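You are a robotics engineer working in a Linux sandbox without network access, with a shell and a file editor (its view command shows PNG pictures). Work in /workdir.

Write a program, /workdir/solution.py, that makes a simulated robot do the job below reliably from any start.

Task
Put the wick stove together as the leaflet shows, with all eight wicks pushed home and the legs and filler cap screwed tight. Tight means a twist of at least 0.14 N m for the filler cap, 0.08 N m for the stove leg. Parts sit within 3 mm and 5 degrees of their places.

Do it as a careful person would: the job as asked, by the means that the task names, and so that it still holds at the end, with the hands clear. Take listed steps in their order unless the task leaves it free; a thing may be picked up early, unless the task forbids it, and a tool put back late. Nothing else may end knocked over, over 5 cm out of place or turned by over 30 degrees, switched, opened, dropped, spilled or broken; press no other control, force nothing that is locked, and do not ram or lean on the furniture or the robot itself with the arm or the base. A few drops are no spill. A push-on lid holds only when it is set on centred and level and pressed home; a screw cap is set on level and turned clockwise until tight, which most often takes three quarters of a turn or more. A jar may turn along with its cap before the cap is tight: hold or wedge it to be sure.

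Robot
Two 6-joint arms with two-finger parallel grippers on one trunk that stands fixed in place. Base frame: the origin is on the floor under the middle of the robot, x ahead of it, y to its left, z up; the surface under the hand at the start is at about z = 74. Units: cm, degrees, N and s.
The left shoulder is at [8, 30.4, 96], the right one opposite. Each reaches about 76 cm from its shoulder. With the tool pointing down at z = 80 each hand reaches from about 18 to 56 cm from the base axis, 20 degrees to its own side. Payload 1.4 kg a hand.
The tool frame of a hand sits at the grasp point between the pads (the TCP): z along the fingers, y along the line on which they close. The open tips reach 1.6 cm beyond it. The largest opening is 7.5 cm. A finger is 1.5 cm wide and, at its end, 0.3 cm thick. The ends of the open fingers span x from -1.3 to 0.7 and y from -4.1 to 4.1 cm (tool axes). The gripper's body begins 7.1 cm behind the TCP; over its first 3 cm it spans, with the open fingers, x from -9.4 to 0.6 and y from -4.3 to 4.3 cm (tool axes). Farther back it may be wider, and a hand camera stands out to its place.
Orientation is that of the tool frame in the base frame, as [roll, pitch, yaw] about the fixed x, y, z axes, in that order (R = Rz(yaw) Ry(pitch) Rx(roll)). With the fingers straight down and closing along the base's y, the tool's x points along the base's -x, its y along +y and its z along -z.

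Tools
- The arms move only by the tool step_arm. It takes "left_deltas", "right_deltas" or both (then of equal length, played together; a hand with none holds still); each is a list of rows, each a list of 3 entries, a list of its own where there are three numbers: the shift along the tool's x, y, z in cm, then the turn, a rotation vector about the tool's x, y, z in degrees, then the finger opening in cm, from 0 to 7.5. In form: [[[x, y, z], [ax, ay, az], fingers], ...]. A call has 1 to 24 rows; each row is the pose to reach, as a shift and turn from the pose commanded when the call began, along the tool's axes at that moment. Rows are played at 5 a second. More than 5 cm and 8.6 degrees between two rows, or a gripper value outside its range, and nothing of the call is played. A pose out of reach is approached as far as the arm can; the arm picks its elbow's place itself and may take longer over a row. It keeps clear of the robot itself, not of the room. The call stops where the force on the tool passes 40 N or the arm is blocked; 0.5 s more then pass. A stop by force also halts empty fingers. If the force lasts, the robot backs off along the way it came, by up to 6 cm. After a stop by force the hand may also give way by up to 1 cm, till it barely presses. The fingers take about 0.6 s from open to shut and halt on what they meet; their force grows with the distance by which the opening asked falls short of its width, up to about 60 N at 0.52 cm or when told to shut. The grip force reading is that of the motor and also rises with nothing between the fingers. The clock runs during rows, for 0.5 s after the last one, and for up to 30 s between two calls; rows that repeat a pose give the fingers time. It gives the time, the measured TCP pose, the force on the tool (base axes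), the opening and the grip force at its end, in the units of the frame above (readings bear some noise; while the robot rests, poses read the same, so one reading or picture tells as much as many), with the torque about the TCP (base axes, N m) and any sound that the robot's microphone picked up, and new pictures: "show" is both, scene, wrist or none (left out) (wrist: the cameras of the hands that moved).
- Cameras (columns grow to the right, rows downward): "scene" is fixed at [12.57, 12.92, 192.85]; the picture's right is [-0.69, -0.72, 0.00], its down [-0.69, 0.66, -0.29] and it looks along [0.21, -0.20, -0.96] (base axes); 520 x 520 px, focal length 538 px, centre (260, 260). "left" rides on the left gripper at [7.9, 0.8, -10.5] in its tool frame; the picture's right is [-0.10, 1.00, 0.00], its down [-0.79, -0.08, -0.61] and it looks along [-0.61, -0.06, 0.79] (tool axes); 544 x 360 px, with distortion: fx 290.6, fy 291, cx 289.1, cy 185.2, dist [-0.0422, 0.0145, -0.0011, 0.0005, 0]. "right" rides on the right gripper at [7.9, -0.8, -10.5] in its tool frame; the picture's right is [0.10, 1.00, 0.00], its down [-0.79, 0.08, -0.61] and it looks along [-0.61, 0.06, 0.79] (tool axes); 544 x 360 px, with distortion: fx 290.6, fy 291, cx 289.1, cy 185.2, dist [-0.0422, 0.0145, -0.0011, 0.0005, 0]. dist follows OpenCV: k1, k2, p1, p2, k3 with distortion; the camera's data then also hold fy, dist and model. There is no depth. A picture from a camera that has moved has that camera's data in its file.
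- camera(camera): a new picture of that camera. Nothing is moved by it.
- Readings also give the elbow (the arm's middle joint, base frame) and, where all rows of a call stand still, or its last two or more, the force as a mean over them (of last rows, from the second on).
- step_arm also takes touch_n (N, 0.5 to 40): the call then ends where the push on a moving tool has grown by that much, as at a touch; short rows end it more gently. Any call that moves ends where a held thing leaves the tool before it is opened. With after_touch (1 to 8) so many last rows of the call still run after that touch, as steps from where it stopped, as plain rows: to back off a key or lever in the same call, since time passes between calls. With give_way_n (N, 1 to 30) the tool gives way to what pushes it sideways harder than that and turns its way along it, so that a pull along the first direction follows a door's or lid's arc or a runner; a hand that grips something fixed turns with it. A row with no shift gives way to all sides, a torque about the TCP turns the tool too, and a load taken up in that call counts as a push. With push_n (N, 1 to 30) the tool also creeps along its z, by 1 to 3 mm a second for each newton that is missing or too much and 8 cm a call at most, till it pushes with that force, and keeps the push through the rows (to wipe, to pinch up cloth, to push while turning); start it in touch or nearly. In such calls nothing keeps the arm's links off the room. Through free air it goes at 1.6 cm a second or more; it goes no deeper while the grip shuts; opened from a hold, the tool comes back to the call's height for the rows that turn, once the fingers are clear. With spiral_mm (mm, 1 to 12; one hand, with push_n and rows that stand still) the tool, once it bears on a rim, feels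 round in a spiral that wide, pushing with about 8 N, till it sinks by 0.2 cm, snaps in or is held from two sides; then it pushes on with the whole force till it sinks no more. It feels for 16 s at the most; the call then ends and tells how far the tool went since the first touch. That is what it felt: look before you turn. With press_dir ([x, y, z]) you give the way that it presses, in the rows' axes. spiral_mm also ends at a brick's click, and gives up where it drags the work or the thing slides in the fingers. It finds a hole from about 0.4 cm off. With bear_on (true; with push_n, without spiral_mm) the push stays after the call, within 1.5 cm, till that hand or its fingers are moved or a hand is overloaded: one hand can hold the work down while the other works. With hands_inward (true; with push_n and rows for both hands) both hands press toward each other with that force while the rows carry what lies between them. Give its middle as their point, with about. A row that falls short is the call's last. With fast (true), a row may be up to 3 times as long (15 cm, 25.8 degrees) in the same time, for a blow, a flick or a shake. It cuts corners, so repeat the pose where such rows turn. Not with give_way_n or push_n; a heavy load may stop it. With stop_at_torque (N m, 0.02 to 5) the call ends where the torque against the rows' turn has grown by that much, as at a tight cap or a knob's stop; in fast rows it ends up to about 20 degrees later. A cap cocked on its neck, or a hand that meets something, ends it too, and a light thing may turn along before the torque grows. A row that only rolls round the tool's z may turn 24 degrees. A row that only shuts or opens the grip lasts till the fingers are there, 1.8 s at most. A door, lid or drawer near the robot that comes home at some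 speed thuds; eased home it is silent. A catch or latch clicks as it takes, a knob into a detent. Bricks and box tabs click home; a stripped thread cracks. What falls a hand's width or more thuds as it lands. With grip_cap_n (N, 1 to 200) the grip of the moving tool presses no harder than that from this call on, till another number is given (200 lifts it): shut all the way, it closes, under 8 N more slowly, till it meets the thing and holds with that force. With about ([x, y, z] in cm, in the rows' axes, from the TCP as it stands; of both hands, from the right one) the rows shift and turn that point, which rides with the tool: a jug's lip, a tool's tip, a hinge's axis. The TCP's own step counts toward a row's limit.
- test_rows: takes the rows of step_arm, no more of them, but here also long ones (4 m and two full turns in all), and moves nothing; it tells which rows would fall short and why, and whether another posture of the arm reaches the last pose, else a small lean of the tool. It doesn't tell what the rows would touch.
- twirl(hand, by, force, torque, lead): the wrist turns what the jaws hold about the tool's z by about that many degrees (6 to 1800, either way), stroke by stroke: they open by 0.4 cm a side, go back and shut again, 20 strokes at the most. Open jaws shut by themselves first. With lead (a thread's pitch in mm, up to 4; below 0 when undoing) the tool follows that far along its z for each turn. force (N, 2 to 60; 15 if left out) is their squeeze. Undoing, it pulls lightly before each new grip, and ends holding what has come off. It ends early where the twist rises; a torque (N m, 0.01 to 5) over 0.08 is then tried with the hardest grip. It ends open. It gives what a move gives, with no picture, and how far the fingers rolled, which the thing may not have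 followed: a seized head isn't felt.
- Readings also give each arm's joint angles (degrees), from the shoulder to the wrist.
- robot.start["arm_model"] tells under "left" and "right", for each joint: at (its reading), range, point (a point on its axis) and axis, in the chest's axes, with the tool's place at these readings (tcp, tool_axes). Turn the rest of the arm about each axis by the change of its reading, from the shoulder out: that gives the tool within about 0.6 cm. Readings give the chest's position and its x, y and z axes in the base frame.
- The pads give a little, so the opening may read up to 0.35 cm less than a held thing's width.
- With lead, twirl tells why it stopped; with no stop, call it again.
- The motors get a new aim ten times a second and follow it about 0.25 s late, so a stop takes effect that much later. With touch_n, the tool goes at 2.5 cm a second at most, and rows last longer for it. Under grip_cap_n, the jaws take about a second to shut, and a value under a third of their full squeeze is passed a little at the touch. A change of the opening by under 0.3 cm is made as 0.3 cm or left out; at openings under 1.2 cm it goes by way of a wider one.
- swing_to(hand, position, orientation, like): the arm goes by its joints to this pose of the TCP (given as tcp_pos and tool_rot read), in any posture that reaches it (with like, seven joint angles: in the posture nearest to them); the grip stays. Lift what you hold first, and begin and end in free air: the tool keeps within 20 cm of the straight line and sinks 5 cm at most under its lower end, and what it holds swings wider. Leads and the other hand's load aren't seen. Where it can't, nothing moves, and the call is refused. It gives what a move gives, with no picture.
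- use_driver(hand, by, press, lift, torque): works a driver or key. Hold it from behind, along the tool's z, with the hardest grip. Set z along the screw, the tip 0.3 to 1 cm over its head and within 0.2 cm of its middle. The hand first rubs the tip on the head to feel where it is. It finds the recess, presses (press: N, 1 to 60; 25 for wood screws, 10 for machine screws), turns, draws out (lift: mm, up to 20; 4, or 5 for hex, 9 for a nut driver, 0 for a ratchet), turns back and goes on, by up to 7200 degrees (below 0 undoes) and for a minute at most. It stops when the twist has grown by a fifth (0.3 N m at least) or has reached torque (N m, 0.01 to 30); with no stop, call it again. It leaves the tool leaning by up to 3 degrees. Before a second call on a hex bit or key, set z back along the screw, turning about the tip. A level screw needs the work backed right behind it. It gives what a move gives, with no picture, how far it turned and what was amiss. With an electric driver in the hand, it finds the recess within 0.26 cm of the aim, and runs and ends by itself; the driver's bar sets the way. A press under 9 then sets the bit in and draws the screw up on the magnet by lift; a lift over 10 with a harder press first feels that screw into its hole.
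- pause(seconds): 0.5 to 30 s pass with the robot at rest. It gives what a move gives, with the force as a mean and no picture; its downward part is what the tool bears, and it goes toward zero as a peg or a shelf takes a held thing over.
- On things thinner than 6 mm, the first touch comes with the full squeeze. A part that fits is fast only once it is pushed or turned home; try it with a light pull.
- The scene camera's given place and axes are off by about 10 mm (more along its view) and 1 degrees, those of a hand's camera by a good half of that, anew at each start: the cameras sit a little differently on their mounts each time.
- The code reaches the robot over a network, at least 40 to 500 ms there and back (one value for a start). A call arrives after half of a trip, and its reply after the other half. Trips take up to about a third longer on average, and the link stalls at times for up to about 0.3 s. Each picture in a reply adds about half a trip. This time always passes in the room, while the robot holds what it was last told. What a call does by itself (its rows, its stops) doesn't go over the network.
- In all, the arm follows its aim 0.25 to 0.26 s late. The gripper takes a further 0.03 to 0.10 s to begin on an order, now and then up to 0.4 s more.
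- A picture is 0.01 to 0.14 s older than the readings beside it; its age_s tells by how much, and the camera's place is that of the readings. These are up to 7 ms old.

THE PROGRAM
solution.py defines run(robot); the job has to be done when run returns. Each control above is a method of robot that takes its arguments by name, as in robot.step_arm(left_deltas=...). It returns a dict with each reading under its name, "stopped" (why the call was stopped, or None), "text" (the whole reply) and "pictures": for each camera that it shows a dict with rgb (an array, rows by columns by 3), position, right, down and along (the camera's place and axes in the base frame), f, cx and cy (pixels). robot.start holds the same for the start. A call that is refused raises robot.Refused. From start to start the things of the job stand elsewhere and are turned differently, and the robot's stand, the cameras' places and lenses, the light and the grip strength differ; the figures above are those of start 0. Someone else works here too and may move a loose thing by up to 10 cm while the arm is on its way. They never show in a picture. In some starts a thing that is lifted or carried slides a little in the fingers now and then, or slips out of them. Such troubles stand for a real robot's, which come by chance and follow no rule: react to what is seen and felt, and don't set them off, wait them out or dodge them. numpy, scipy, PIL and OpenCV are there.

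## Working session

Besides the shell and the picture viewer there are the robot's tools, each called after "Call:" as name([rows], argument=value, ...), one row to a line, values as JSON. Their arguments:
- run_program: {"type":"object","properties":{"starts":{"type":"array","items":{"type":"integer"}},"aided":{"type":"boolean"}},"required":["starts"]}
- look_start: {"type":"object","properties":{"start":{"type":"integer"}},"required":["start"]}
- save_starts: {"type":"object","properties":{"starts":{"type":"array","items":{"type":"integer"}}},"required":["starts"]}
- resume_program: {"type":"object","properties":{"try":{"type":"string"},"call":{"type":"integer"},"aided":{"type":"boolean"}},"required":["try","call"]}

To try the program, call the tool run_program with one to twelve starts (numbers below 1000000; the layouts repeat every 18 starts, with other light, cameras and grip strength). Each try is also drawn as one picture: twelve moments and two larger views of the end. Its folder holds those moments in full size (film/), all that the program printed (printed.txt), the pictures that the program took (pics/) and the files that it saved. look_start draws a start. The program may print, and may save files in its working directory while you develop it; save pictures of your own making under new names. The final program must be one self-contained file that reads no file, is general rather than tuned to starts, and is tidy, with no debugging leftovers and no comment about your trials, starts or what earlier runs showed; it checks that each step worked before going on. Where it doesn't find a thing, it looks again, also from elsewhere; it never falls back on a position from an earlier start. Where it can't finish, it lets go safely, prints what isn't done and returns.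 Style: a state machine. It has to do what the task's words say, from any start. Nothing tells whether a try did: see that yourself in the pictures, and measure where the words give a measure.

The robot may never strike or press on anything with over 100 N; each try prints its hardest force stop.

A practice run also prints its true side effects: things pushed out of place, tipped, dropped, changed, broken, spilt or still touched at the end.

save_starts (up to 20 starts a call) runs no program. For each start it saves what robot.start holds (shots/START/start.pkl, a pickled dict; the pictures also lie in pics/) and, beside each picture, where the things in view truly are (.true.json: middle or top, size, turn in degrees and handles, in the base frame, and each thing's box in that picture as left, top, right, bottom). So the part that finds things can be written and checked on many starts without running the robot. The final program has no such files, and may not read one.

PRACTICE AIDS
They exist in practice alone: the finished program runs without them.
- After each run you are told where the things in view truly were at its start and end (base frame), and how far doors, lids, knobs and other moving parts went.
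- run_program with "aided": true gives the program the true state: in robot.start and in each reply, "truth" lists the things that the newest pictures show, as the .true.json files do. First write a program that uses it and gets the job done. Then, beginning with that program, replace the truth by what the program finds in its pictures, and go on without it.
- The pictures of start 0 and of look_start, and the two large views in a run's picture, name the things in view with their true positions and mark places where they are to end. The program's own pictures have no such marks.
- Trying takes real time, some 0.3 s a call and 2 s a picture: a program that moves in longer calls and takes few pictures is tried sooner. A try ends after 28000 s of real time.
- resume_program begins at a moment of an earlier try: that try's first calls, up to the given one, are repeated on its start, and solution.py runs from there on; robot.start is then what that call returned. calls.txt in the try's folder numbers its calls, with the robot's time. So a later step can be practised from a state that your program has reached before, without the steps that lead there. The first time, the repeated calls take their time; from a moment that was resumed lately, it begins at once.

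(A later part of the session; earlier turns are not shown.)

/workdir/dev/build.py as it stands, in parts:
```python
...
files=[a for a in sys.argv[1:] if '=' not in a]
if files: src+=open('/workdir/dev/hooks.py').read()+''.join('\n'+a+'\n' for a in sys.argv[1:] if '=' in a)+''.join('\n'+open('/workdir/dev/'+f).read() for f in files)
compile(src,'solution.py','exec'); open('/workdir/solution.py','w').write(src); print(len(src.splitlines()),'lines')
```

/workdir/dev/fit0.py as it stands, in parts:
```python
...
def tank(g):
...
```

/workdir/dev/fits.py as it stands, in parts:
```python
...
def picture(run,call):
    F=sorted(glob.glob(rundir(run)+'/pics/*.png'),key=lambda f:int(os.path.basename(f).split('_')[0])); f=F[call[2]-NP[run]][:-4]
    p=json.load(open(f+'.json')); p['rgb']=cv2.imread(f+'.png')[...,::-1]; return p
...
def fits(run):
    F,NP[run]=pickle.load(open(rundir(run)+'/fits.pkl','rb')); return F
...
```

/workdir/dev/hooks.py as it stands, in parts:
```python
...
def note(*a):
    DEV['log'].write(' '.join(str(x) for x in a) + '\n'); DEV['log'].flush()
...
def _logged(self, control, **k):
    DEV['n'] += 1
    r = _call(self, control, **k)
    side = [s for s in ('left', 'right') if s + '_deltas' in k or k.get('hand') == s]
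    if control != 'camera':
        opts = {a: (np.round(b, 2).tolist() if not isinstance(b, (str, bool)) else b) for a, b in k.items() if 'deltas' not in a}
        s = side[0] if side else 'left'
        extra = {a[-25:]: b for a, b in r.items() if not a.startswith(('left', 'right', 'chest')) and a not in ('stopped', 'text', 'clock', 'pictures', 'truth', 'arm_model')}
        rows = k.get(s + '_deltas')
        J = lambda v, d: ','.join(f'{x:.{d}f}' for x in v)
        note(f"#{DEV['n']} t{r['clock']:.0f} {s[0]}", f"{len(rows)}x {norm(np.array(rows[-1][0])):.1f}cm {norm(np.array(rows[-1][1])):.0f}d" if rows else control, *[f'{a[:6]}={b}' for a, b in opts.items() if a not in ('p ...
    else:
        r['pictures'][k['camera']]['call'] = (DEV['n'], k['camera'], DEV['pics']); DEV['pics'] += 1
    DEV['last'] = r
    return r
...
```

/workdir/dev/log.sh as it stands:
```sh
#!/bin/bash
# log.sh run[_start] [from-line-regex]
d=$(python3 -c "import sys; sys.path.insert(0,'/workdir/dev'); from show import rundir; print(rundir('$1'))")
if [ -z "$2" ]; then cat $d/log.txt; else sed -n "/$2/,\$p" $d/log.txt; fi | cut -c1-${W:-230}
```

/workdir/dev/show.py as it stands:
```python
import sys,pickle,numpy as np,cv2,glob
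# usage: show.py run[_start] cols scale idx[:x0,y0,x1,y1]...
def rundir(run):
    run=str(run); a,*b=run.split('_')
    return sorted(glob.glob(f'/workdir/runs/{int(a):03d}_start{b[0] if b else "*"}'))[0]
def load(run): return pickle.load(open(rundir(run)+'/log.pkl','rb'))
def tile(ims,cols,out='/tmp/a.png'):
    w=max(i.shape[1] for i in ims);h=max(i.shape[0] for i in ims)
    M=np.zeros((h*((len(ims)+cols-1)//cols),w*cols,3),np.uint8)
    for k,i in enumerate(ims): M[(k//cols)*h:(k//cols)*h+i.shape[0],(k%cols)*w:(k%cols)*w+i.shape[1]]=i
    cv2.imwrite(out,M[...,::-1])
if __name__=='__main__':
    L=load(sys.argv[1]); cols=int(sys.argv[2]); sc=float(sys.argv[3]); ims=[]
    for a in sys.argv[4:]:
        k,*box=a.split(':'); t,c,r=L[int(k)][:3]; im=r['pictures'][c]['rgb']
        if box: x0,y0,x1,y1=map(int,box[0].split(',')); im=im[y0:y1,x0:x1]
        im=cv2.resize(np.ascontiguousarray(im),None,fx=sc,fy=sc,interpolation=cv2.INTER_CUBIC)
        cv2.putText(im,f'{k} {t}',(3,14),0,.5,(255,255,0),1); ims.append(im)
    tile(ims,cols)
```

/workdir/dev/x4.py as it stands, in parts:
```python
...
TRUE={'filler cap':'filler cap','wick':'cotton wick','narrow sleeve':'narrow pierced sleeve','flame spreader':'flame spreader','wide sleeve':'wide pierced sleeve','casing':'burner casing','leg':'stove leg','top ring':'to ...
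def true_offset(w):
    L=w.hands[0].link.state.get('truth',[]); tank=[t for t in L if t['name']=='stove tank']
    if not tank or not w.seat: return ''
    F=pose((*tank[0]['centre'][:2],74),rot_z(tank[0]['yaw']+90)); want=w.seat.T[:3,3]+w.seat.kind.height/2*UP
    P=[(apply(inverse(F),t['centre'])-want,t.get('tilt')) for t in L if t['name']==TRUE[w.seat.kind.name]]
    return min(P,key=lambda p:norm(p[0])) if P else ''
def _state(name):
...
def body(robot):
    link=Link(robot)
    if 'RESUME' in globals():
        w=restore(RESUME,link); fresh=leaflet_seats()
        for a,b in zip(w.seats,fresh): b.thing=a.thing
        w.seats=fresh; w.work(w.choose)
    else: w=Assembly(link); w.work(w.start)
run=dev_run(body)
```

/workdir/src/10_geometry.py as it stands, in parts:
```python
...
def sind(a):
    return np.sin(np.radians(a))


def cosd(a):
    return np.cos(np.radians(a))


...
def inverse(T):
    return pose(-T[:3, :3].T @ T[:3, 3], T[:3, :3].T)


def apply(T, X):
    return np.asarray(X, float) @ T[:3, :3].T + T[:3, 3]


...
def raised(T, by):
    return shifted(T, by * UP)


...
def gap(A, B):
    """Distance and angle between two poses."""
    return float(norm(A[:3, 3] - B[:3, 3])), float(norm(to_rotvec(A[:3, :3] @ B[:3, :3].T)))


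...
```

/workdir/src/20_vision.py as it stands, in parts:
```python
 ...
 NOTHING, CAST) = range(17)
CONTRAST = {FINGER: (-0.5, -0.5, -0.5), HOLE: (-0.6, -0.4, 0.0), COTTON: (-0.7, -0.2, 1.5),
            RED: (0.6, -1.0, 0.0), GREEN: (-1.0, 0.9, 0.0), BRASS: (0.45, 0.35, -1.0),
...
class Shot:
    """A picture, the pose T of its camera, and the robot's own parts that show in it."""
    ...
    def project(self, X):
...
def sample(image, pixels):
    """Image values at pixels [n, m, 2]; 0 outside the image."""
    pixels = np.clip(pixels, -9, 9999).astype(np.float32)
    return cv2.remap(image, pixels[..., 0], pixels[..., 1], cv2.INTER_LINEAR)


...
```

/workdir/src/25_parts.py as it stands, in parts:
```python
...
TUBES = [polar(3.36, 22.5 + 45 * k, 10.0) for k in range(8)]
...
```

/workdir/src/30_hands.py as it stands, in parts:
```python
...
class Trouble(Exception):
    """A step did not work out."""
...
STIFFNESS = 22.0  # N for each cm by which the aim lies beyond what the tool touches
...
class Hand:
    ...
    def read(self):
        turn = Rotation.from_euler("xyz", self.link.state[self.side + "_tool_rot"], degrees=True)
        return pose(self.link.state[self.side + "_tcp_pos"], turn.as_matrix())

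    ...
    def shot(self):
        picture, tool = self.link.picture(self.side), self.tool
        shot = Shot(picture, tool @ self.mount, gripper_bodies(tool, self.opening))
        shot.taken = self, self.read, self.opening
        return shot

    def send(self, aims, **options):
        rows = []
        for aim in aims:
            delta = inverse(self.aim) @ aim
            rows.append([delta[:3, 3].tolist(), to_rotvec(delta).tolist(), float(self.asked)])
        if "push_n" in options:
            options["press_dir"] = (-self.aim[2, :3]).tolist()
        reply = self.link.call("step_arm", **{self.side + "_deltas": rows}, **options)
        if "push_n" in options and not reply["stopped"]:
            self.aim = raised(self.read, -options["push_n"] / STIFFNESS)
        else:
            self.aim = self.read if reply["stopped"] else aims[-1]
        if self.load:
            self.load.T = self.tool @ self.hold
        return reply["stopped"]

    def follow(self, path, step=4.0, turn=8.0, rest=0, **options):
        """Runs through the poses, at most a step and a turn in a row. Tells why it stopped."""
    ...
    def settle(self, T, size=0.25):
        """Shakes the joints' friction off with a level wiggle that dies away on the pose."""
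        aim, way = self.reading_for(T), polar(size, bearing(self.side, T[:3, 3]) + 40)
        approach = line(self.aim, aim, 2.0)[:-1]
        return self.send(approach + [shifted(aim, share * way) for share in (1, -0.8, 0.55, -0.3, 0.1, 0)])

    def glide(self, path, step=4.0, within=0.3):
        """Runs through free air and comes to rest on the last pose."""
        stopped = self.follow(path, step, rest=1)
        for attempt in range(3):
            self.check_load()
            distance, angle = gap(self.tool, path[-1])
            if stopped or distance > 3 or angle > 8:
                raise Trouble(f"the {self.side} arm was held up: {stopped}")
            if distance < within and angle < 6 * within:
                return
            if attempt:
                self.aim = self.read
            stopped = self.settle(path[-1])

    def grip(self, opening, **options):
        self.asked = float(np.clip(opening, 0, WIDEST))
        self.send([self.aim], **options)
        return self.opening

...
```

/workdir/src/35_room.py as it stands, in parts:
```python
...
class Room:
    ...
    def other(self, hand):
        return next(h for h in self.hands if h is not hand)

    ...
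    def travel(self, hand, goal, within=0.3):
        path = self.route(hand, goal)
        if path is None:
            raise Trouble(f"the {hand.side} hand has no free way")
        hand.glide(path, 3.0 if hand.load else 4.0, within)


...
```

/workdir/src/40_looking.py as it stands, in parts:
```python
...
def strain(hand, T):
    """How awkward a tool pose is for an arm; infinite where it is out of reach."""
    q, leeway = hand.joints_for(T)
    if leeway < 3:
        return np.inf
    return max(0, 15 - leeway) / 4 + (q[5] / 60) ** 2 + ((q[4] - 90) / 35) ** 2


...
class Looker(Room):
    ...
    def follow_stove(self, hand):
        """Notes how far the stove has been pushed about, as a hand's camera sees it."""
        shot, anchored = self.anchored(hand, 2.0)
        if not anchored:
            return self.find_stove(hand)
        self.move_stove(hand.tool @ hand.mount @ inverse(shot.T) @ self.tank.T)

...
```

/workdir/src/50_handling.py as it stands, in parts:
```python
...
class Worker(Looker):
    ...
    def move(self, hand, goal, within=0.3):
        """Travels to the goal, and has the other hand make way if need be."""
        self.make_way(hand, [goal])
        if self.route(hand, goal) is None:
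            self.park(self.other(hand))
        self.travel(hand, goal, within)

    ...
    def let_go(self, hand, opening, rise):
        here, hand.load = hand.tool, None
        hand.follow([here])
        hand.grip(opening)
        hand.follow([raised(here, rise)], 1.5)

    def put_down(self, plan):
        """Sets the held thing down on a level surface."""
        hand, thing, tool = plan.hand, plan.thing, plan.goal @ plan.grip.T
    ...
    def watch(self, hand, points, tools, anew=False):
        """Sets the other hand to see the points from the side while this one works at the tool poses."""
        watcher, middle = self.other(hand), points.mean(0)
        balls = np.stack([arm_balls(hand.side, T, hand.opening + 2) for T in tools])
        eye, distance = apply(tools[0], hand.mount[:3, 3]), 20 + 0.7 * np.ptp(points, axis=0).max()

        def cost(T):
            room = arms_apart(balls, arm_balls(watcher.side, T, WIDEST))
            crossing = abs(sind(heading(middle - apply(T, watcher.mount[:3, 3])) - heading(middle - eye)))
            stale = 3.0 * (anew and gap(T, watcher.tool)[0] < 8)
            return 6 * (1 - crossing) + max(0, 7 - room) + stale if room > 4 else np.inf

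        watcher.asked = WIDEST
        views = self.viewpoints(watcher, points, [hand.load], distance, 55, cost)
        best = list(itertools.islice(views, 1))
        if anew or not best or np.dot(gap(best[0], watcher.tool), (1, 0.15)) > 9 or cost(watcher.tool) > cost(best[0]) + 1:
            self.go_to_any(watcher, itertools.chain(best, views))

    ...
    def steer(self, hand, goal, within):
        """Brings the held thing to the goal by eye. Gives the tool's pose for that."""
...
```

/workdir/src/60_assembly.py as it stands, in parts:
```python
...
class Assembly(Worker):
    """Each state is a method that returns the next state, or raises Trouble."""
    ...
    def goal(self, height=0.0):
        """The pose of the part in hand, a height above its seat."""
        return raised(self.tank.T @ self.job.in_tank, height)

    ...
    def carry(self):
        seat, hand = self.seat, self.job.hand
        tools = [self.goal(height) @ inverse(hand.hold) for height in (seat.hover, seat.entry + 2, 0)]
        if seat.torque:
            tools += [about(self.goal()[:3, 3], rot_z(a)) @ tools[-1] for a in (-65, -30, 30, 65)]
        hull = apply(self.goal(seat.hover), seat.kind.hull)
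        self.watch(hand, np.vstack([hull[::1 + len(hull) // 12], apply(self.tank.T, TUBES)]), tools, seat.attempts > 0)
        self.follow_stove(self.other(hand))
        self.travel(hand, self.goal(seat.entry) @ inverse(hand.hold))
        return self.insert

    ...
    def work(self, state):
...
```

```bash
cd /workdir && rm -f /tmp/a.png; python3 dev/fits.py 19_0 4 1.5 220x340 57 60; ls runs/019_start0/film | head -20; grep -n "would\|body" runs/019_start0/calls.txt | head; sed -n 212,216p runs/019_start0/calls.txt | cut -c1-300
```

```text
00_0s.png
01_25s.png
02_48s.png
03_68s.png
04_87s.png
05_149s.png
06_175s.png
07_219s.png
08_258s.png
09_303s.png
10_379s.png
11_426s.png
212 404.4 s step_arm
213 405.8 s step_arm
214 406.9 s step_arm
215 408.0 s step_arm
216 410.5 s step_arm
```

View /tmp/a.png

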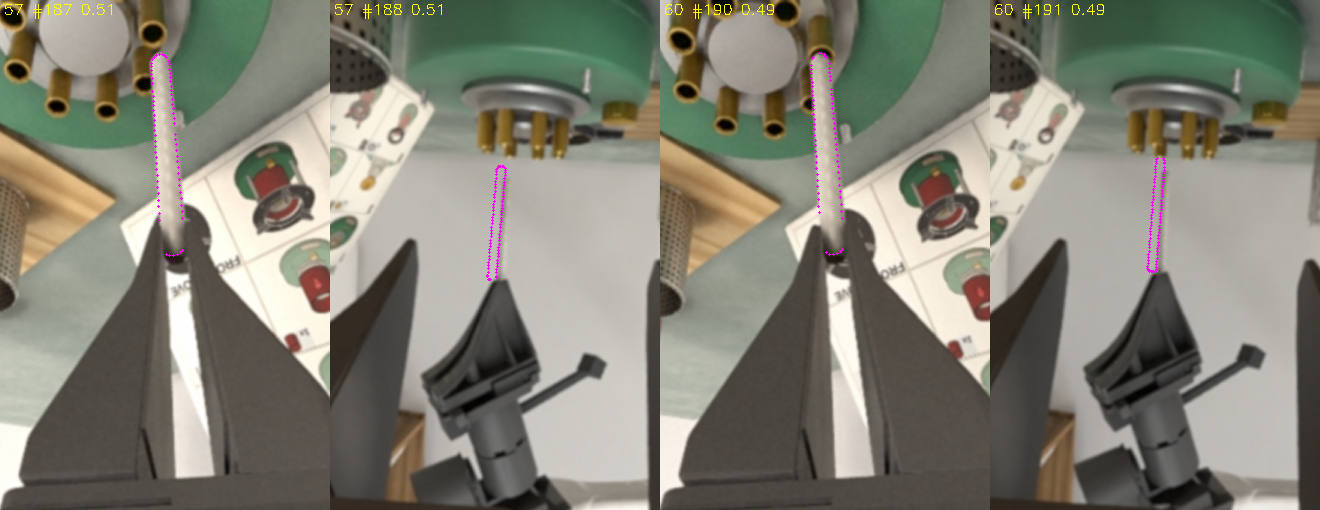

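```bash
cd /workdir && cat > dev/l.sh <<'E'
#!/bin/bash
# l.sh run regex [n] : compact log from the first line matching regex
W=400 /workdir/dev/log.sh "$1" "$2" | grep -v "fit[0-9]* tank \[.*a=0.[6-9]" | sed 's/STOP stopped in row \([0-9]*\) ([a-z]* hand): \(.\{22\}\).*/STOP \1 \2 /; s/ Mz [-0-9.]*//; s/array//' | cut -c1-${W:-150} | head -${3:-60}
E
dev/l.sh 19_11 "-- insert wick" 62; grep -E "^(==|--|!!|   TRUE|INSP|   PLAN|   OFF)" runs/019_start{0,6,11}/log.txt -h | grep -B12 "1 done" | cut -c1-120
```

```text
-- insert wick 
   fit54 filler cap [191] a=0.93 n=141 d=-0.57,0.38,0.15 r=-0.3,0.3,0.3
   fit55 filler cap [192] a=0.77 n=504 d=-0.00,-0.05,0.17 r=0.3,-0.0,-0.1
   fit56 wick [191, 192] a=0.51 n=152 d=0.01,-0.05,0.12 r=-1.9,-2.9,-0.0
   OFF [0.48 1.58 3.38]
#193 t331 l 3x 1.4cm 4d > 52.20,10.41,95.26 F 0,0,1 o 0.67  
#194 t333 l 6x 0.0cm 0d > 52.16,10.47,95.08 F 4,-1,1 o 0.67  
   fit57 filler cap [195] a=0.83 n=242 d=-0.46,0.37,0.08 r=-0.3,0.1,0.7
   fit58 filler cap [196] a=0.78 n=504 d=-0.00,-0.05,0.18 r=0.4,-0.1,-0.1
   fit59 wick [195, 196] a=0.60 n=152 d=0.04,-0.01,-0.06 r=0.1,0.0,-0.0
   OFF [0.14 0.06 0.16]
#197 t336 l 6x 0.1cm 0d > 52.16,10.47,95.02 F 2,-1,1 o 0.67  
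#198 t338 l 5x 2.3cm 0d touch_=16 > 52.14,10.44,93.18 F 3,-1,6 o 0.67  
#199 t339 l 2x 0.7cm 0d touch_=32 > 52.15,10.49,92.53 F 2,-1,7 o 0.67  
#200 t340 l 5x 2.0cm 0d touch_=32 > 52.01,10.56,91.34 F -4,1,18 o 0.67  
#201 t342 l 5x 2.0cm 0d touch_=32 > 51.81,10.59,89.77 F -8,2,27 o 0.67  
#202 t343 l 3x 1.0cm 0d touch_=32 > 51.61,10.66,89.15 F -10,4,32 o 0.67  
#203 t344 l 2x 0.6cm 0d touch_=32 > 51.80,10.63,89.88 F -6,2,12 o 0.67 STOP 2 the force on the tool  
#204 t346 l 6x 0.0cm 0d push_n=28 > 51.71,10.67,88.38 F -8,3,23 o 0.67  {'stops so far': '1, the hardest at 40 N'}
-- release wick (([ 0.05, -0.01,  3.  ]), 1)
#205 t347 l 1x 1.3cm 0d > 51.77,10.64,88.63 F -10,4,5 o 0.67  {'stops so far': '1, the hardest at 40 N'}
#206 t348 l 1x 0.0cm 0d > 51.67,10.67,88.28 F -1,1,2 o 2.16  {'stops so far': '1, the hardest at 40 N'}
#207 t349 l 2x 2.4cm 0d > 51.46,10.62,90.34 F 1,-1,-3 o 2.16  {'stops so far': '1, the hardest at 40 N'}
-- inspect wick 
   fit60 filler cap [208] a=0.79 n=491 d=0.21,-0.07,0.10 r=0.5,-0.4,-0.0
   fit61 filler cap [209] a=0.81 n=464 d=-0.69,0.26,0.10 r=-0.2,0.2,0.3
   fit62 filler cap [210] a=0.78 n=502 d=-0.03,-0.03,0.10 r=0.4,-0.3,0.0
   fit63 wick [209, 210] a=0.78 n=37 d=-0.01,0.07,0.25 r=0.6,0.0,0.0
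INSPECT wick [0.07 0.25 0.64]
   TRUE (([ 0.05, -0.01,  3.  ]), 1)
== checkpoint 210 2 done real 498s
-- fetch wick 
   PLAN wick [ 40.22 -13.13  75.  ] 1s left 30 0.8 3.0 
#211 t357 r 21x 48.2cm 142d > 23.19,-52.32,102.96 F -1,2,-1 o 7.48  {'stops so far': '1, the hardest at 40 N'}
#212 t359 l 9x 24.1cm 21d > 40.54,-10.39,87.51 F 0,-0,2 o 2.16  {'stops so far': '1, the hardest at 40 N'}
   fit64 wick [213] a=0.95 n=55 d=-0.17,0.07,0.14 r=-0.3,0.3,0.0
#214 t361 l 4x 2.0cm 0d > 40.49,-10.32,85.31 F 0,-0,2 o 2.16  {'stops so far': '1, the hardest at 40 N'}
#215 t363 l 6x 0.0cm 0d > 40.41,-10.26,85.09 F 2,-2,0 o 2.16  {'stops so far': '1, the hardest at 40 N'}
#216 t364 l 6x 0.4cm 1d > 40.63,-10.33,85.44 F -1,1,-1 o 2.16  {'stops so far': '1, the hardest at 40 N'}
#217 t365 l 1x 0.0cm 0d > 40.62,-10.33,85.44 F 0,0,-0 o 0.67  {'stops so far': '1, the hardest at 40 N'}
#218 t367 l 5x 4.5cm 0d > 40.70,-10.25,89.91 F -1,0,-2 o 0.67  {'stops so far': '1, the hardest at 40 N'}
-- carry wick 
#219 t372 r 22x 48.0cm 144d > 52.77,-16.04,92.11 F -6,2,-1 o 7.48  {'stops so far': '1, the hardest at 40 N'}
   fit65 wick [220] a=0.79 n=420 d=-0.48,0.11,0.07 r=0.3,-0.3,0.2
#221 t376 l 12x 25.0cm 21d > 49.76,12.08,96.22 F 4,-3,2 o 0.67  {'stops so far': '1, the hardest at 40 N'}
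-- insert wick 
   fit66 wick [222] a=0.97 n=273 d=-0.26,0.33,0.00 r=-0.2,0.1,0.3
   fit67 wick [223] a=0.79 n=421 d=-0.02,-0.02,0.07 r=0.2,-0.2,0.1
   fit68 wick [222, 223] a=0.54 n=138 d=-0.30,0.13,0.47 r=-1.0,-0.9,0.0
   OFF [0.28 1.86 1.35]
#224 t379 l 4x 2.0cm 1d > 50.02,12.08,94.34 F 0,-0,1 o 0.67  {'stops so far': '1, the hardest at 40 N'}
#225 t381 l 6x 0.0cm 0d > 49.99,12.14,94.28 F 5,-1,1 o 0.67  {'stops so far': '1, the hardest at 40 N'}
#226 t382 l 6x 0.2cm 0d > 50.07,12.01,94.43 F -2,1,-1 o 0.67  {'stops so far': '1, the hardest at 40 N'}
   fit69 wick [227] a=0.88 n=342 d=-0.29,0.27,-0.01 r=-0.3,0.0,0.4
   fit70 wick [228] a=0.80 n=421 d=-0.02,-0.01,0.06 r=0.2,-0.2,0.1
   fit71 wick [227, 228] a=0.53 n=138 d=-0.03,0.02,0.03 r=-0.3,-0.4,0.0
   OFF [0.13 0.1  0.31]
#229 t386 l 6x 0.1cm 0d > 50.22,11.85,94.42 F 2,-1,2 o 0.67  {'stops so far': '1, the hardest at 40 N'}
#230 t387 l 5x 2.3cm 0d touch_=16 > 51.96,11.20,93.69 F 0,0,14 o 0.67  {'stops so far': '1, the hardest at 40 N'}
#231 t404 l 2x 0.0cm 0d push_n=10 spiral=4 > 51.99,11.41,93.65 F 5,-2,10 o 0.67  {'ent since the first touch': [-0.02, 0.01, -0.03], 'stops so far': '
!! TROUBLE the wick does not go in
-- recover wick (([ 1.86, -1.83,  3.  ]), 1)
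-- fetch filler cap 
   PLAN filler cap [21.98 47.99 74.02] 2s left 20 3.0 9.8 
-- carry filler cap 
-- insert filler cap 
   OFF [0.31 1.34 1.21]
   OFF [ 0.22 -0.04  1.74]
   OFF [0.13 0.16 0.15]
-- fasten filler cap 
-- release filler cap 
-- inspect filler cap 
INSPECT filler cap [0.05 0.08 1.58]
   TRUE 
== checkpoint 173 1 done real 457s
--
== checkpoint 56 0 done real 167s
-- fetch filler cap 
   PLAN filler cap [30.82 16.84 74.05] 2s right 20 3.0 6.7 
-- carry filler cap 
-- insert filler cap 
   OFF [0.1  1.71 0.76]
   OFF [ 0.09 -0.03  1.32]
-- fasten filler cap 
-- release filler cap 
-- inspect filler cap 
INSPECT filler cap [0.05 0.16 1.05]
   TRUE 
== checkpoint 116 1 done real 346s
--
== checkpoint 104 0 done real 256s
-- fetch filler cap 
   PLAN filler cap [46.21 20.73 74.49] 2s left 30 3.0 11.8 
-- carry filler cap 
-- insert filler cap 
   OFF [0.37 1.85 3.14]
   OFF [ 0.11 -0.02  1.15]
-- fasten filler cap (array([ 0.36, -0.21,  0.48]), 28)
-- release filler cap (array([ 0.07, -0.08, -0.02]), 0)
-- inspect filler cap 
INSPECT filler cap [0.04 0.13 1.22]
   TRUE (array([ 0.07, -0.08, -0.02]), 0)
== checkpoint 177 1 done real 432s
```

```bash
cd /workdir && cat > /tmp/leaf.py <<'E'
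exec(open('/workdir/dev/fits.py').read().split("if __name__")[0])
best=[]
for run in ('19_0','19_6','19_11'):
    FS=fits(run); L=[F['after'][0][1] for F in FS if F['after'][0][0]==('kind','leaflet')][-1]
    u,v=np.meshgrid(np.arange(21,-21,-.035),np.arange(33,0,-.035)); X=apply(L,np.stack([v*sind(22),u,v*cosd(22)],-1))
    for f in sorted(glob.glob(rundir(run)+'/pics/*.json')):
        pass
    seen=set()
    for F in FS:
        for call,T,fing in F['shots']:
            if call in seen: continue
            seen.add(call); P=X[::40,::40]; Y=apply(inverse(T),P); ok=(Y[...,2]>5)&(abs(Y[...,0]/Y[...,2])<.85)&(Y[...,1]/Y[...,2]>-.6)&(Y[...,1]/Y[...,2]<.1)
            best.append(((ok/Y[...,2]**2)[3:16].sum(),run,call,T,X))
best.sort(key=lambda b:-b[0]); ims=[]
for sc,run,call,T,X in best[:1]:
    s=Shot(picture(run,call),T,()); ims.append(np.clip(sample(picture(run,call)['rgb'].copy(),s.project(X)),0,255).astype(np.uint8)); print(run,call)
tile(ims,1)
E
rm -f /tmp/a.png; python3 /tmp/leaf.py
```

```text
19_0 (185, 'right', 40)
```

View /tmp/a.png

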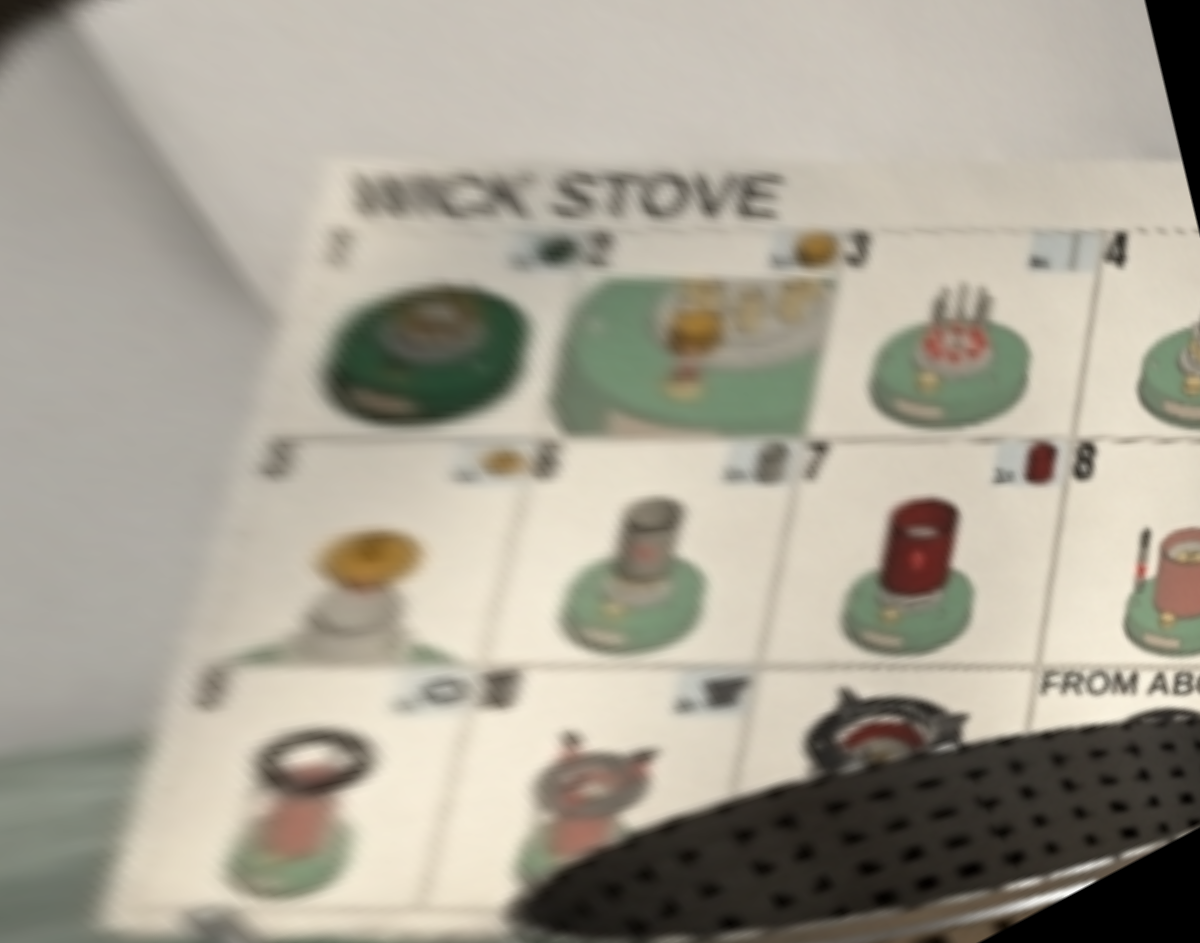

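```bash
cd /workdir && python3 - <<'E'
p='/workdir/src/20_vision.py'; s=open(p).read()
s=s.replace("HOLE: (-0.6, -0.4, 0.0), COTTON: (-0.7, -0.2, 1.5),","HOLE: (-0.6, -0.4, 0.0), (COTTON, WOOD): (-0.7, -0.2, 1.5),")
open(p,'w').write(s)
p='/workdir/src/30_hands.py'; s=open(p).read()
s=s.replace('''        if "push_n" in options and not reply["stopped"]:
            self.aim = raised(self.read, -options["push_n"] / STIFFNESS)
        else:
            self.aim = self.read if reply["stopped"] else aims[-1]
''','''        self.aim = self.read if reply["stopped"] or "spiral_mm" in options or "give_way_n" in options else aims[-1]
        if "push_n" in options and not reply["stopped"]:
            self.aim = raised(self.aim, self.read[2, 3] - self.aim[2, 3] - options["push_n"] / STIFFNESS)
''')
s=s.replace('''            if stopped or distance > 3 or angle > 8:
                raise Trouble(f"the {self.side} arm was held up: {stopped}")
            if distance < within and angle < 6 * within:
                return
            if attempt:
                self.aim = self.read
''','''            if not stopped and distance < within and angle < 6 * within:
                return
            if attempt or distance > 1:
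                self.aim = self.read
            if stopped or distance > 3 or angle > 8:
                raise Trouble(f"the {self.side} arm was held up")
''')
open(p,'w').write(s)
p='/workdir/src/50_handling.py'; s=open(p).read()
s=s.replace('''        hand.grip(opening)
        hand.follow([raised(here, rise)], 1.5)
''','''        hand.grip(opening)
        if gap(hand.aim, hand.read)[0] > 0.5:
            hand.aim = hand.read
        hand.follow([raised(here, rise)], 1.5)
''')
s=s.replace("distance, 55, cost)","distance, 50, cost)")
open(p,'w').write(s)
p='/workdir/src/40_looking.py'; s=open(p).read()
s=s.replace('''    return max(0, 15 - leeway) / 4 + (q[5] / 60) ** 2 + ((q[4] - 90) / 35) ** 2
''','''    return max(0, 15 - leeway) / 4 + max(0, q[0] - 50) / 5 + (q[5] / 60) ** 2 + ((q[4] - 90) / 35) ** 2
''')
open(p,'w').write(s)
p='/workdir/src/60_assembly.py'; s=open(p).read()
s=s.replace('''        self.watch(hand, np.vstack([hull[::1 + len(hull) // 12], apply(self.tank.T, TUBES)]), tools, seat.attempts > 0)
        self.follow_stove(self.other(hand))
        self.travel(hand, self.goal(seat.entry) @ inverse(hand.hold))
''','''        self.move(hand, self.goal(seat.entry) @ inverse(hand.hold))
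        self.watch(hand, np.vstack([hull[::1 + len(hull) // 12], apply(self.tank.T, TUBES)]), tools, seat.attempts > 0)
''')
open(p,'w').write(s)
p='/workdir/dev/x4.py'; s=open(p).read()
s=s.replace("    else: w=Assembly(link); w.work(w.start)","""    else:
        w=Assembly(link); w.seats=[x for x in w.seats if x.kind not in globals().get('SKIP',())]; w.work(w.start)""")
open(p,'w').write(s)
p='/workdir/dev/hooks.py'; s=open(p).read()
s=s.replace("'truth', 'arm_model')}","'truth', 'arm_model') and 'so far' not in a}")
open(p,'w').write(s)
E
cat > dev/x5.py <<'E'
def insert(self):
    seat, hand = self.seat, self.job.hand; mode = int(os.getcwd().split('start')[-1]) // 18; watcher = self.other(hand)
    def TR(): watcher.shot(); note('      TRUE', true_offset(self))
    tool = raised(self.steer(hand, self.goal(seat.hover), 0.2), -seat.hover)
    hand.follow([raised(tool, seat.hover - 2.3)], step=0.5, touch_n=16); TR()
    if mode == 0:
        for f in (10, 15, 20, 25, 30, 30): hand.send([hand.aim] * 15, push_n=f); TR()
        hand.follow([hand.tool]); hand.grip(1.6); hand.grip(0); hand.send([hand.aim] * 20, push_n=30); TR()
    if mode == 1:
        for f in (10, 15, 20, 25, 30, 30): hand.send([hand.aim] * 15, push_n=f, give_way_n=2); TR()
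    if mode == 2:
        for k in range(7):
            hand.follow([hand.tool]); hand.grip(1.4); hand.grip(0); note('   relieved', hand.force)
            hand.follow([raised(hand.tool, -2.2)], step=0.5, touch_n=30); TR()
    if mode == 3:
        for k in range(9):
            T = raised(tool, max(seat.hover - 3.5 - 1.2 * k, -2.2))
            if hand.settle(T, 0.3): hand.follow([hand.tool])
            TR()
    hand.shot()
    return self.release
insert.__name__ = 'insert'; Assembly.insert = insert; _state('insert')
E
python3 dev/build.py x4.py x5.py UNTIL=2 'SKIP=[CAP]'
```

```text
2205 lines
```

Call:
run_program(starts=[0,18,36,54], aided=true)

```text
start 0: the program ran to its end; ended at 264 s after 137 calls; force stops 0; side effects: none; picture: runs/020_start0/film.png
truly, at the start (base frame, cm): stove tank middle [42.3, 2.2, 79.0], turned -92.0 degrees; cotton wick middle [25.5, -13.7, 80.2], turned -90.0 degrees; cotton wick middle [25.5, -17.2, 80.2], turned -90.0 degrees; cotton wick middle [25.5, -20.7, 80.2], turned -90.0 degrees; cotton wick middle [25.5, -24.2, 80.2], turned -90.0 degrees; cotton wick middle [25.5, -27.7, 80.2], turned -90.0 degrees; cotton wick middle [25.5, -31.2, 80.2], turned -90.0 degrees; cotton wick middle [25.5, -34.7, 80.2], turned -90.0 degrees; cotton wick middle [25.5, -38.2, 80.2], turned -90.0 degrees; narrow pierced sleeve middle [23.5, -0.7, 77.5], turned 111.0 degrees; flame spreader middle [34.5, -24.0, 76.3], turned -90.0 degrees; wide pierced sleeve middle [46.6, -20.2, 79.9], turned -171.0 degrees; burner casing middle [53.5, -41.6, 80.9], turned -56.0 degrees; top ring middle [43.0, 27.7, 77.0], turned -93.0 degrees; pan rest middle [21.0, -20.2, 75.5], turned -42.0 degrees; pan rest middle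 [21.3, -38.6, 75.5], turned -71.0 degrees
truly, at the end (base frame, cm): stove tank middle [42.4, 2.3, 79.0], turned -92.0 degrees; cotton wick middle [45.6, 3.4, 81.2], turned -92.0 degrees; cotton wick middle [43.8, 5.3, 81.2], turned -106.0 degrees; cotton wick middle [25.5, -20.7, 80.2], turned -90.0 degrees; cotton wick middle [25.5, -24.2, 80.2], turned -90.0 degrees; cotton wick middle [25.5, -27.7, 80.2], turned -90.0 degrees; cotton wick middle [25.5, -31.2, 80.2], turned -90.0 degrees; cotton wick middle [25.5, -34.7, 80.2], turned -90.0 degrees; cotton wick middle [25.5, -38.2, 80.2], turned -90.0 degrees; narrow pierced sleeve middle [23.5, -0.7, 77.5], turned 111.0 degrees; flame spreader middle [34.5, -24.0, 76.3], turned -90.0 degrees; wide pierced sleeve middle [46.6, -20.2, 79.9], turned -172.0 degrees; burner casing middle [53.5, -41.6, 80.9], turned -56.0 degrees; top ring middle [43.0, 27.7, 77.0], turned -93.0 degrees; pan rest middle [21.0, -20.2, 75.5], turned -42.0 degrees; pan rest middle [21.3, -38.6, 75.5], turned -71.0 degrees

start 18: the program ran to its end; ended at 210 s after 129 calls; force stops 1, the hardest at 44 N; side effects: none; picture: runs/020_start18/film.png
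truly, at the start (base frame, cm): stove tank middle [42.3, 2.2, 79.0], turned -92.0 degrees; cotton wick middle [25.5, -13.7, 80.2], turned -90.0 degrees; cotton wick middle [25.5, -17.2, 80.2], turned -90.0 degrees; cotton wick middle [25.5, -20.7, 80.2], turned -90.0 degrees; cotton wick middle [25.5, -24.2, 80.2], turned -90.0 degrees; cotton wick middle [25.5, -27.7, 80.2], turned -90.0 degrees; cotton wick middle [25.5, -31.2, 80.2], turned -90.0 degrees; cotton wick middle [25.5, -34.7, 80.2], turned -90.0 degrees; cotton wick middle [25.5, -38.2, 80.2], turned -90.0 degrees; narrow pierced sleeve middle [23.5, -0.7, 77.5], turned 111.0 degrees; flame spreader middle [34.5, -24.0, 76.3], turned -90.0 degrees; wide pierced sleeve middle [46.6, -20.2, 79.9], turned -171.0 degrees; burner casing middle [53.5, -41.6, 80.9], turned -56.0 degrees; top ring middle [43.0, 27.7, 77.0], turned -93.0 degrees; pan rest middle [21.0, -20.2, 75.5], turned -42.0 degrees; pan rest middle [21.3, -38.6, 75.5], turned -71.0 degrees
truly, at the end (base frame, cm): stove tank middle [42.3, 2.2, 79.0], turned -92.0 degrees; cotton wick middle [45.5, 3.4, 81.2], turned -78.0 degrees; cotton wick middle [43.8, 5.3, 81.2], turned -106.0 degrees; cotton wick middle [25.5, -20.8, 80.2], turned -90.0 degrees; cotton wick middle [25.5, -24.3, 80.2], turned -90.0 degrees; cotton wick middle [25.5, -27.8, 80.2], turned -90.0 degrees; cotton wick middle [25.5, -31.3, 80.2], turned -90.0 degrees; cotton wick middle [25.5, -34.8, 80.2], turned -90.0 degrees; cotton wick middle [25.5, -38.3, 80.2], turned -90.0 degrees; narrow pierced sleeve middle [23.5, -0.7, 77.5], turned 111.0 degrees; flame spreader middle [34.5, -24.0, 76.3], turned -90.0 degrees; wide pierced sleeve middle [46.6, -20.2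, 79.9], turned -172.0 degrees; burner casing middle [53.5, -41.7, 80.9], turned -56.0 degrees; top ring middle [43.0, 27.7, 77.0], turned -93.0 degrees; pan rest middle [21.0, -20.2, 75.5], turned -42.0 degrees; pan rest middle [21.3, -38.6, 75.5], turned -71.0 degrees
the right arm was held up

start 36: the program ran to its end; ended at 231 s after 174 calls; force stops 0; side effects: none; picture: runs/020_start36/film.png
truly, at the start (base frame, cm): stove tank middle [42.3, 2.2, 79.0], turned -92.0 degrees; cotton wick middle [25.5, -13.7, 80.2], turned -90.0 degrees; cotton wick middle [25.5, -17.2, 80.2], turned -90.0 degrees; cotton wick middle [25.5, -20.7, 80.2], turned -90.0 degrees; cotton wick middle [25.5, -24.2, 80.2], turned -90.0 degrees; cotton wick middle [25.5, -27.7, 80.2], turned -90.0 degrees; cotton wick middle [25.5, -31.2, 80.2], turned -90.0 degrees; cotton wick middle [25.5, -34.7, 80.2], turned -90.0 degrees; cotton wick middle [25.5, -38.2, 80.2], turned -90.0 degrees; narrow pierced sleeve middle [23.5, -0.7, 77.5], turned 111.0 degrees; flame spreader middle [34.5, -24.0, 76.3], turned -90.0 degrees; wide pierced sleeve middle [46.6, -20.2, 79.9], turned -171.0 degrees; burner casing middle [53.5, -41.6, 80.9], turned -56.0 degrees; top ring middle [43.0, 27.7, 77.0], turned -93.0 degrees; pan rest middle [21.0, -20.2, 75.5], turned -42.0 degrees; pan rest middle [21.3, -38.6, 75.5], turned -71.0 degrees
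truly, at the end (base frame, cm): stove tank middle [42.3, 2.2, 79.0], turned -92.0 degrees; cotton wick middle [45.5, 3.4, 81.2], turned -78.0 degrees; cotton wick middle [43.8, 5.2, 81.2], turned -106.0 degrees; cotton wick middle [25.5, -20.7, 80.2], turned -90.0 degrees; cotton wick middle [25.5, -24.2, 80.2], turned -90.0 degrees; cotton wick middle [25.5, -27.7, 80.2], turned -90.0 degrees; cotton wick middle [25.5, -31.2, 80.2], turned -90.0 degrees; cotton wick middle [25.5, -34.7, 80.2], turned -90.0 degrees; cotton wick middle [25.5, -38.2, 80.2], turned -90.0 degrees; narrow pierced sleeve middle [23.5, -0.7, 77.5], turned 111.0 degrees; flame spreader middle [34.5, -24.0, 76.3], turned -90.0 degrees; wide pierced sleeve middle [46.6, -20.2, 79.9], turned -172.0 degrees; burner casing middle [53.5, -41.6, 80.9], turned -56.0 degrees; top ring middle [43.0, 27.7, 77.0], turned -93.0 degrees; pan rest middle [21.0, -20.2, 75.5], turned -42.0 degrees; pan rest middle [21.3, -38.6, 75.5], turned -71.0 degrees

start 54: the program ran to its end; ended at 192 s after 140 calls; force stops 0; side effects: none; picture: runs/020_start54/film.png
truly, at the start (base frame, cm): stove tank middle [42.3, 2.2, 79.0], turned -92.0 degrees; cotton wick middle [25.5, -13.7, 80.2], turned -90.0 degrees; cotton wick middle [25.5, -17.2, 80.2], turned -90.0 degrees; cotton wick middle [25.5, -20.7, 80.2], turned -90.0 degrees; cotton wick middle [25.5, -24.2, 80.2], turned -90.0 degrees; cotton wick middle [25.5, -27.7, 80.2], turned -90.0 degrees; cotton wick middle [25.5, -31.2, 80.2], turned -90.0 degrees; cotton wick middle [25.5, -34.7, 80.2], turned -90.0 degrees; cotton wick middle [25.5, -38.2, 80.2], turned -90.0 degrees; narrow pierced sleeve middle [23.5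, -0.7, 77.5], turned 111.0 degrees; flame spreader middle [34.5, -24.0, 76.3], turned -90.0 degrees; wide pierced sleeve middle [46.6, -20.2, 79.9], turned -171.0 degrees; burner casing middle [53.5, -41.6, 80.9], turned -56.0 degrees; top ring middle [43.0, 27.7, 77.0], turned -93.0 degrees; pan rest middle [21.0, -20.2, 75.5], turned -42.0 degrees; pan rest middle [21.3, -38.6, 75.5], turned -71.0 degrees
truly, at the end (base frame, cm): stove tank middle [42.4, 2.2, 79.0], turned -92.0 degrees; cotton wick middle [45.5, 3.4, 81.2], turned -92.0 degrees; cotton wick middle [43.8, 5.3, 81.2], turned -106.0 degrees; cotton wick middle [25.5, -20.7, 80.2], turned -90.0 degrees; cotton wick middle [25.5, -24.2, 80.2], turned -90.0 degrees; cotton wick middle [25.5, -27.7, 80.2], turned -90.0 degrees; cotton wick middle [25.5, -31.2, 80.2], turned -90.0 degrees; cotton wick middle [25.5, -34.7, 80.2], turned -90.0 degrees; cotton wick middle [25.5, -38.2, 80.2], turned -90.0 degrees; narrow pierced sleeve middle [23.5, -0.7, 77.5], turned 111.0 degrees; flame spreader middle [34.5, -24.0, 76.3], turned -90.0 degrees; wide pierced sleeve middle [46.6, -20.2, 79.9], turned -172.0 degrees; burner casing middle [53.5, -41.6, 80.9], turned -56.0 degrees; top ring middle [43.0, 27.7, 77.0], turned -93.0 degrees; pan rest middle [21.0, -20.2, 75.5], turned -42.0 degrees; pan rest middle [21.3, -38.6, 75.5], turned -71.0 degrees
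```

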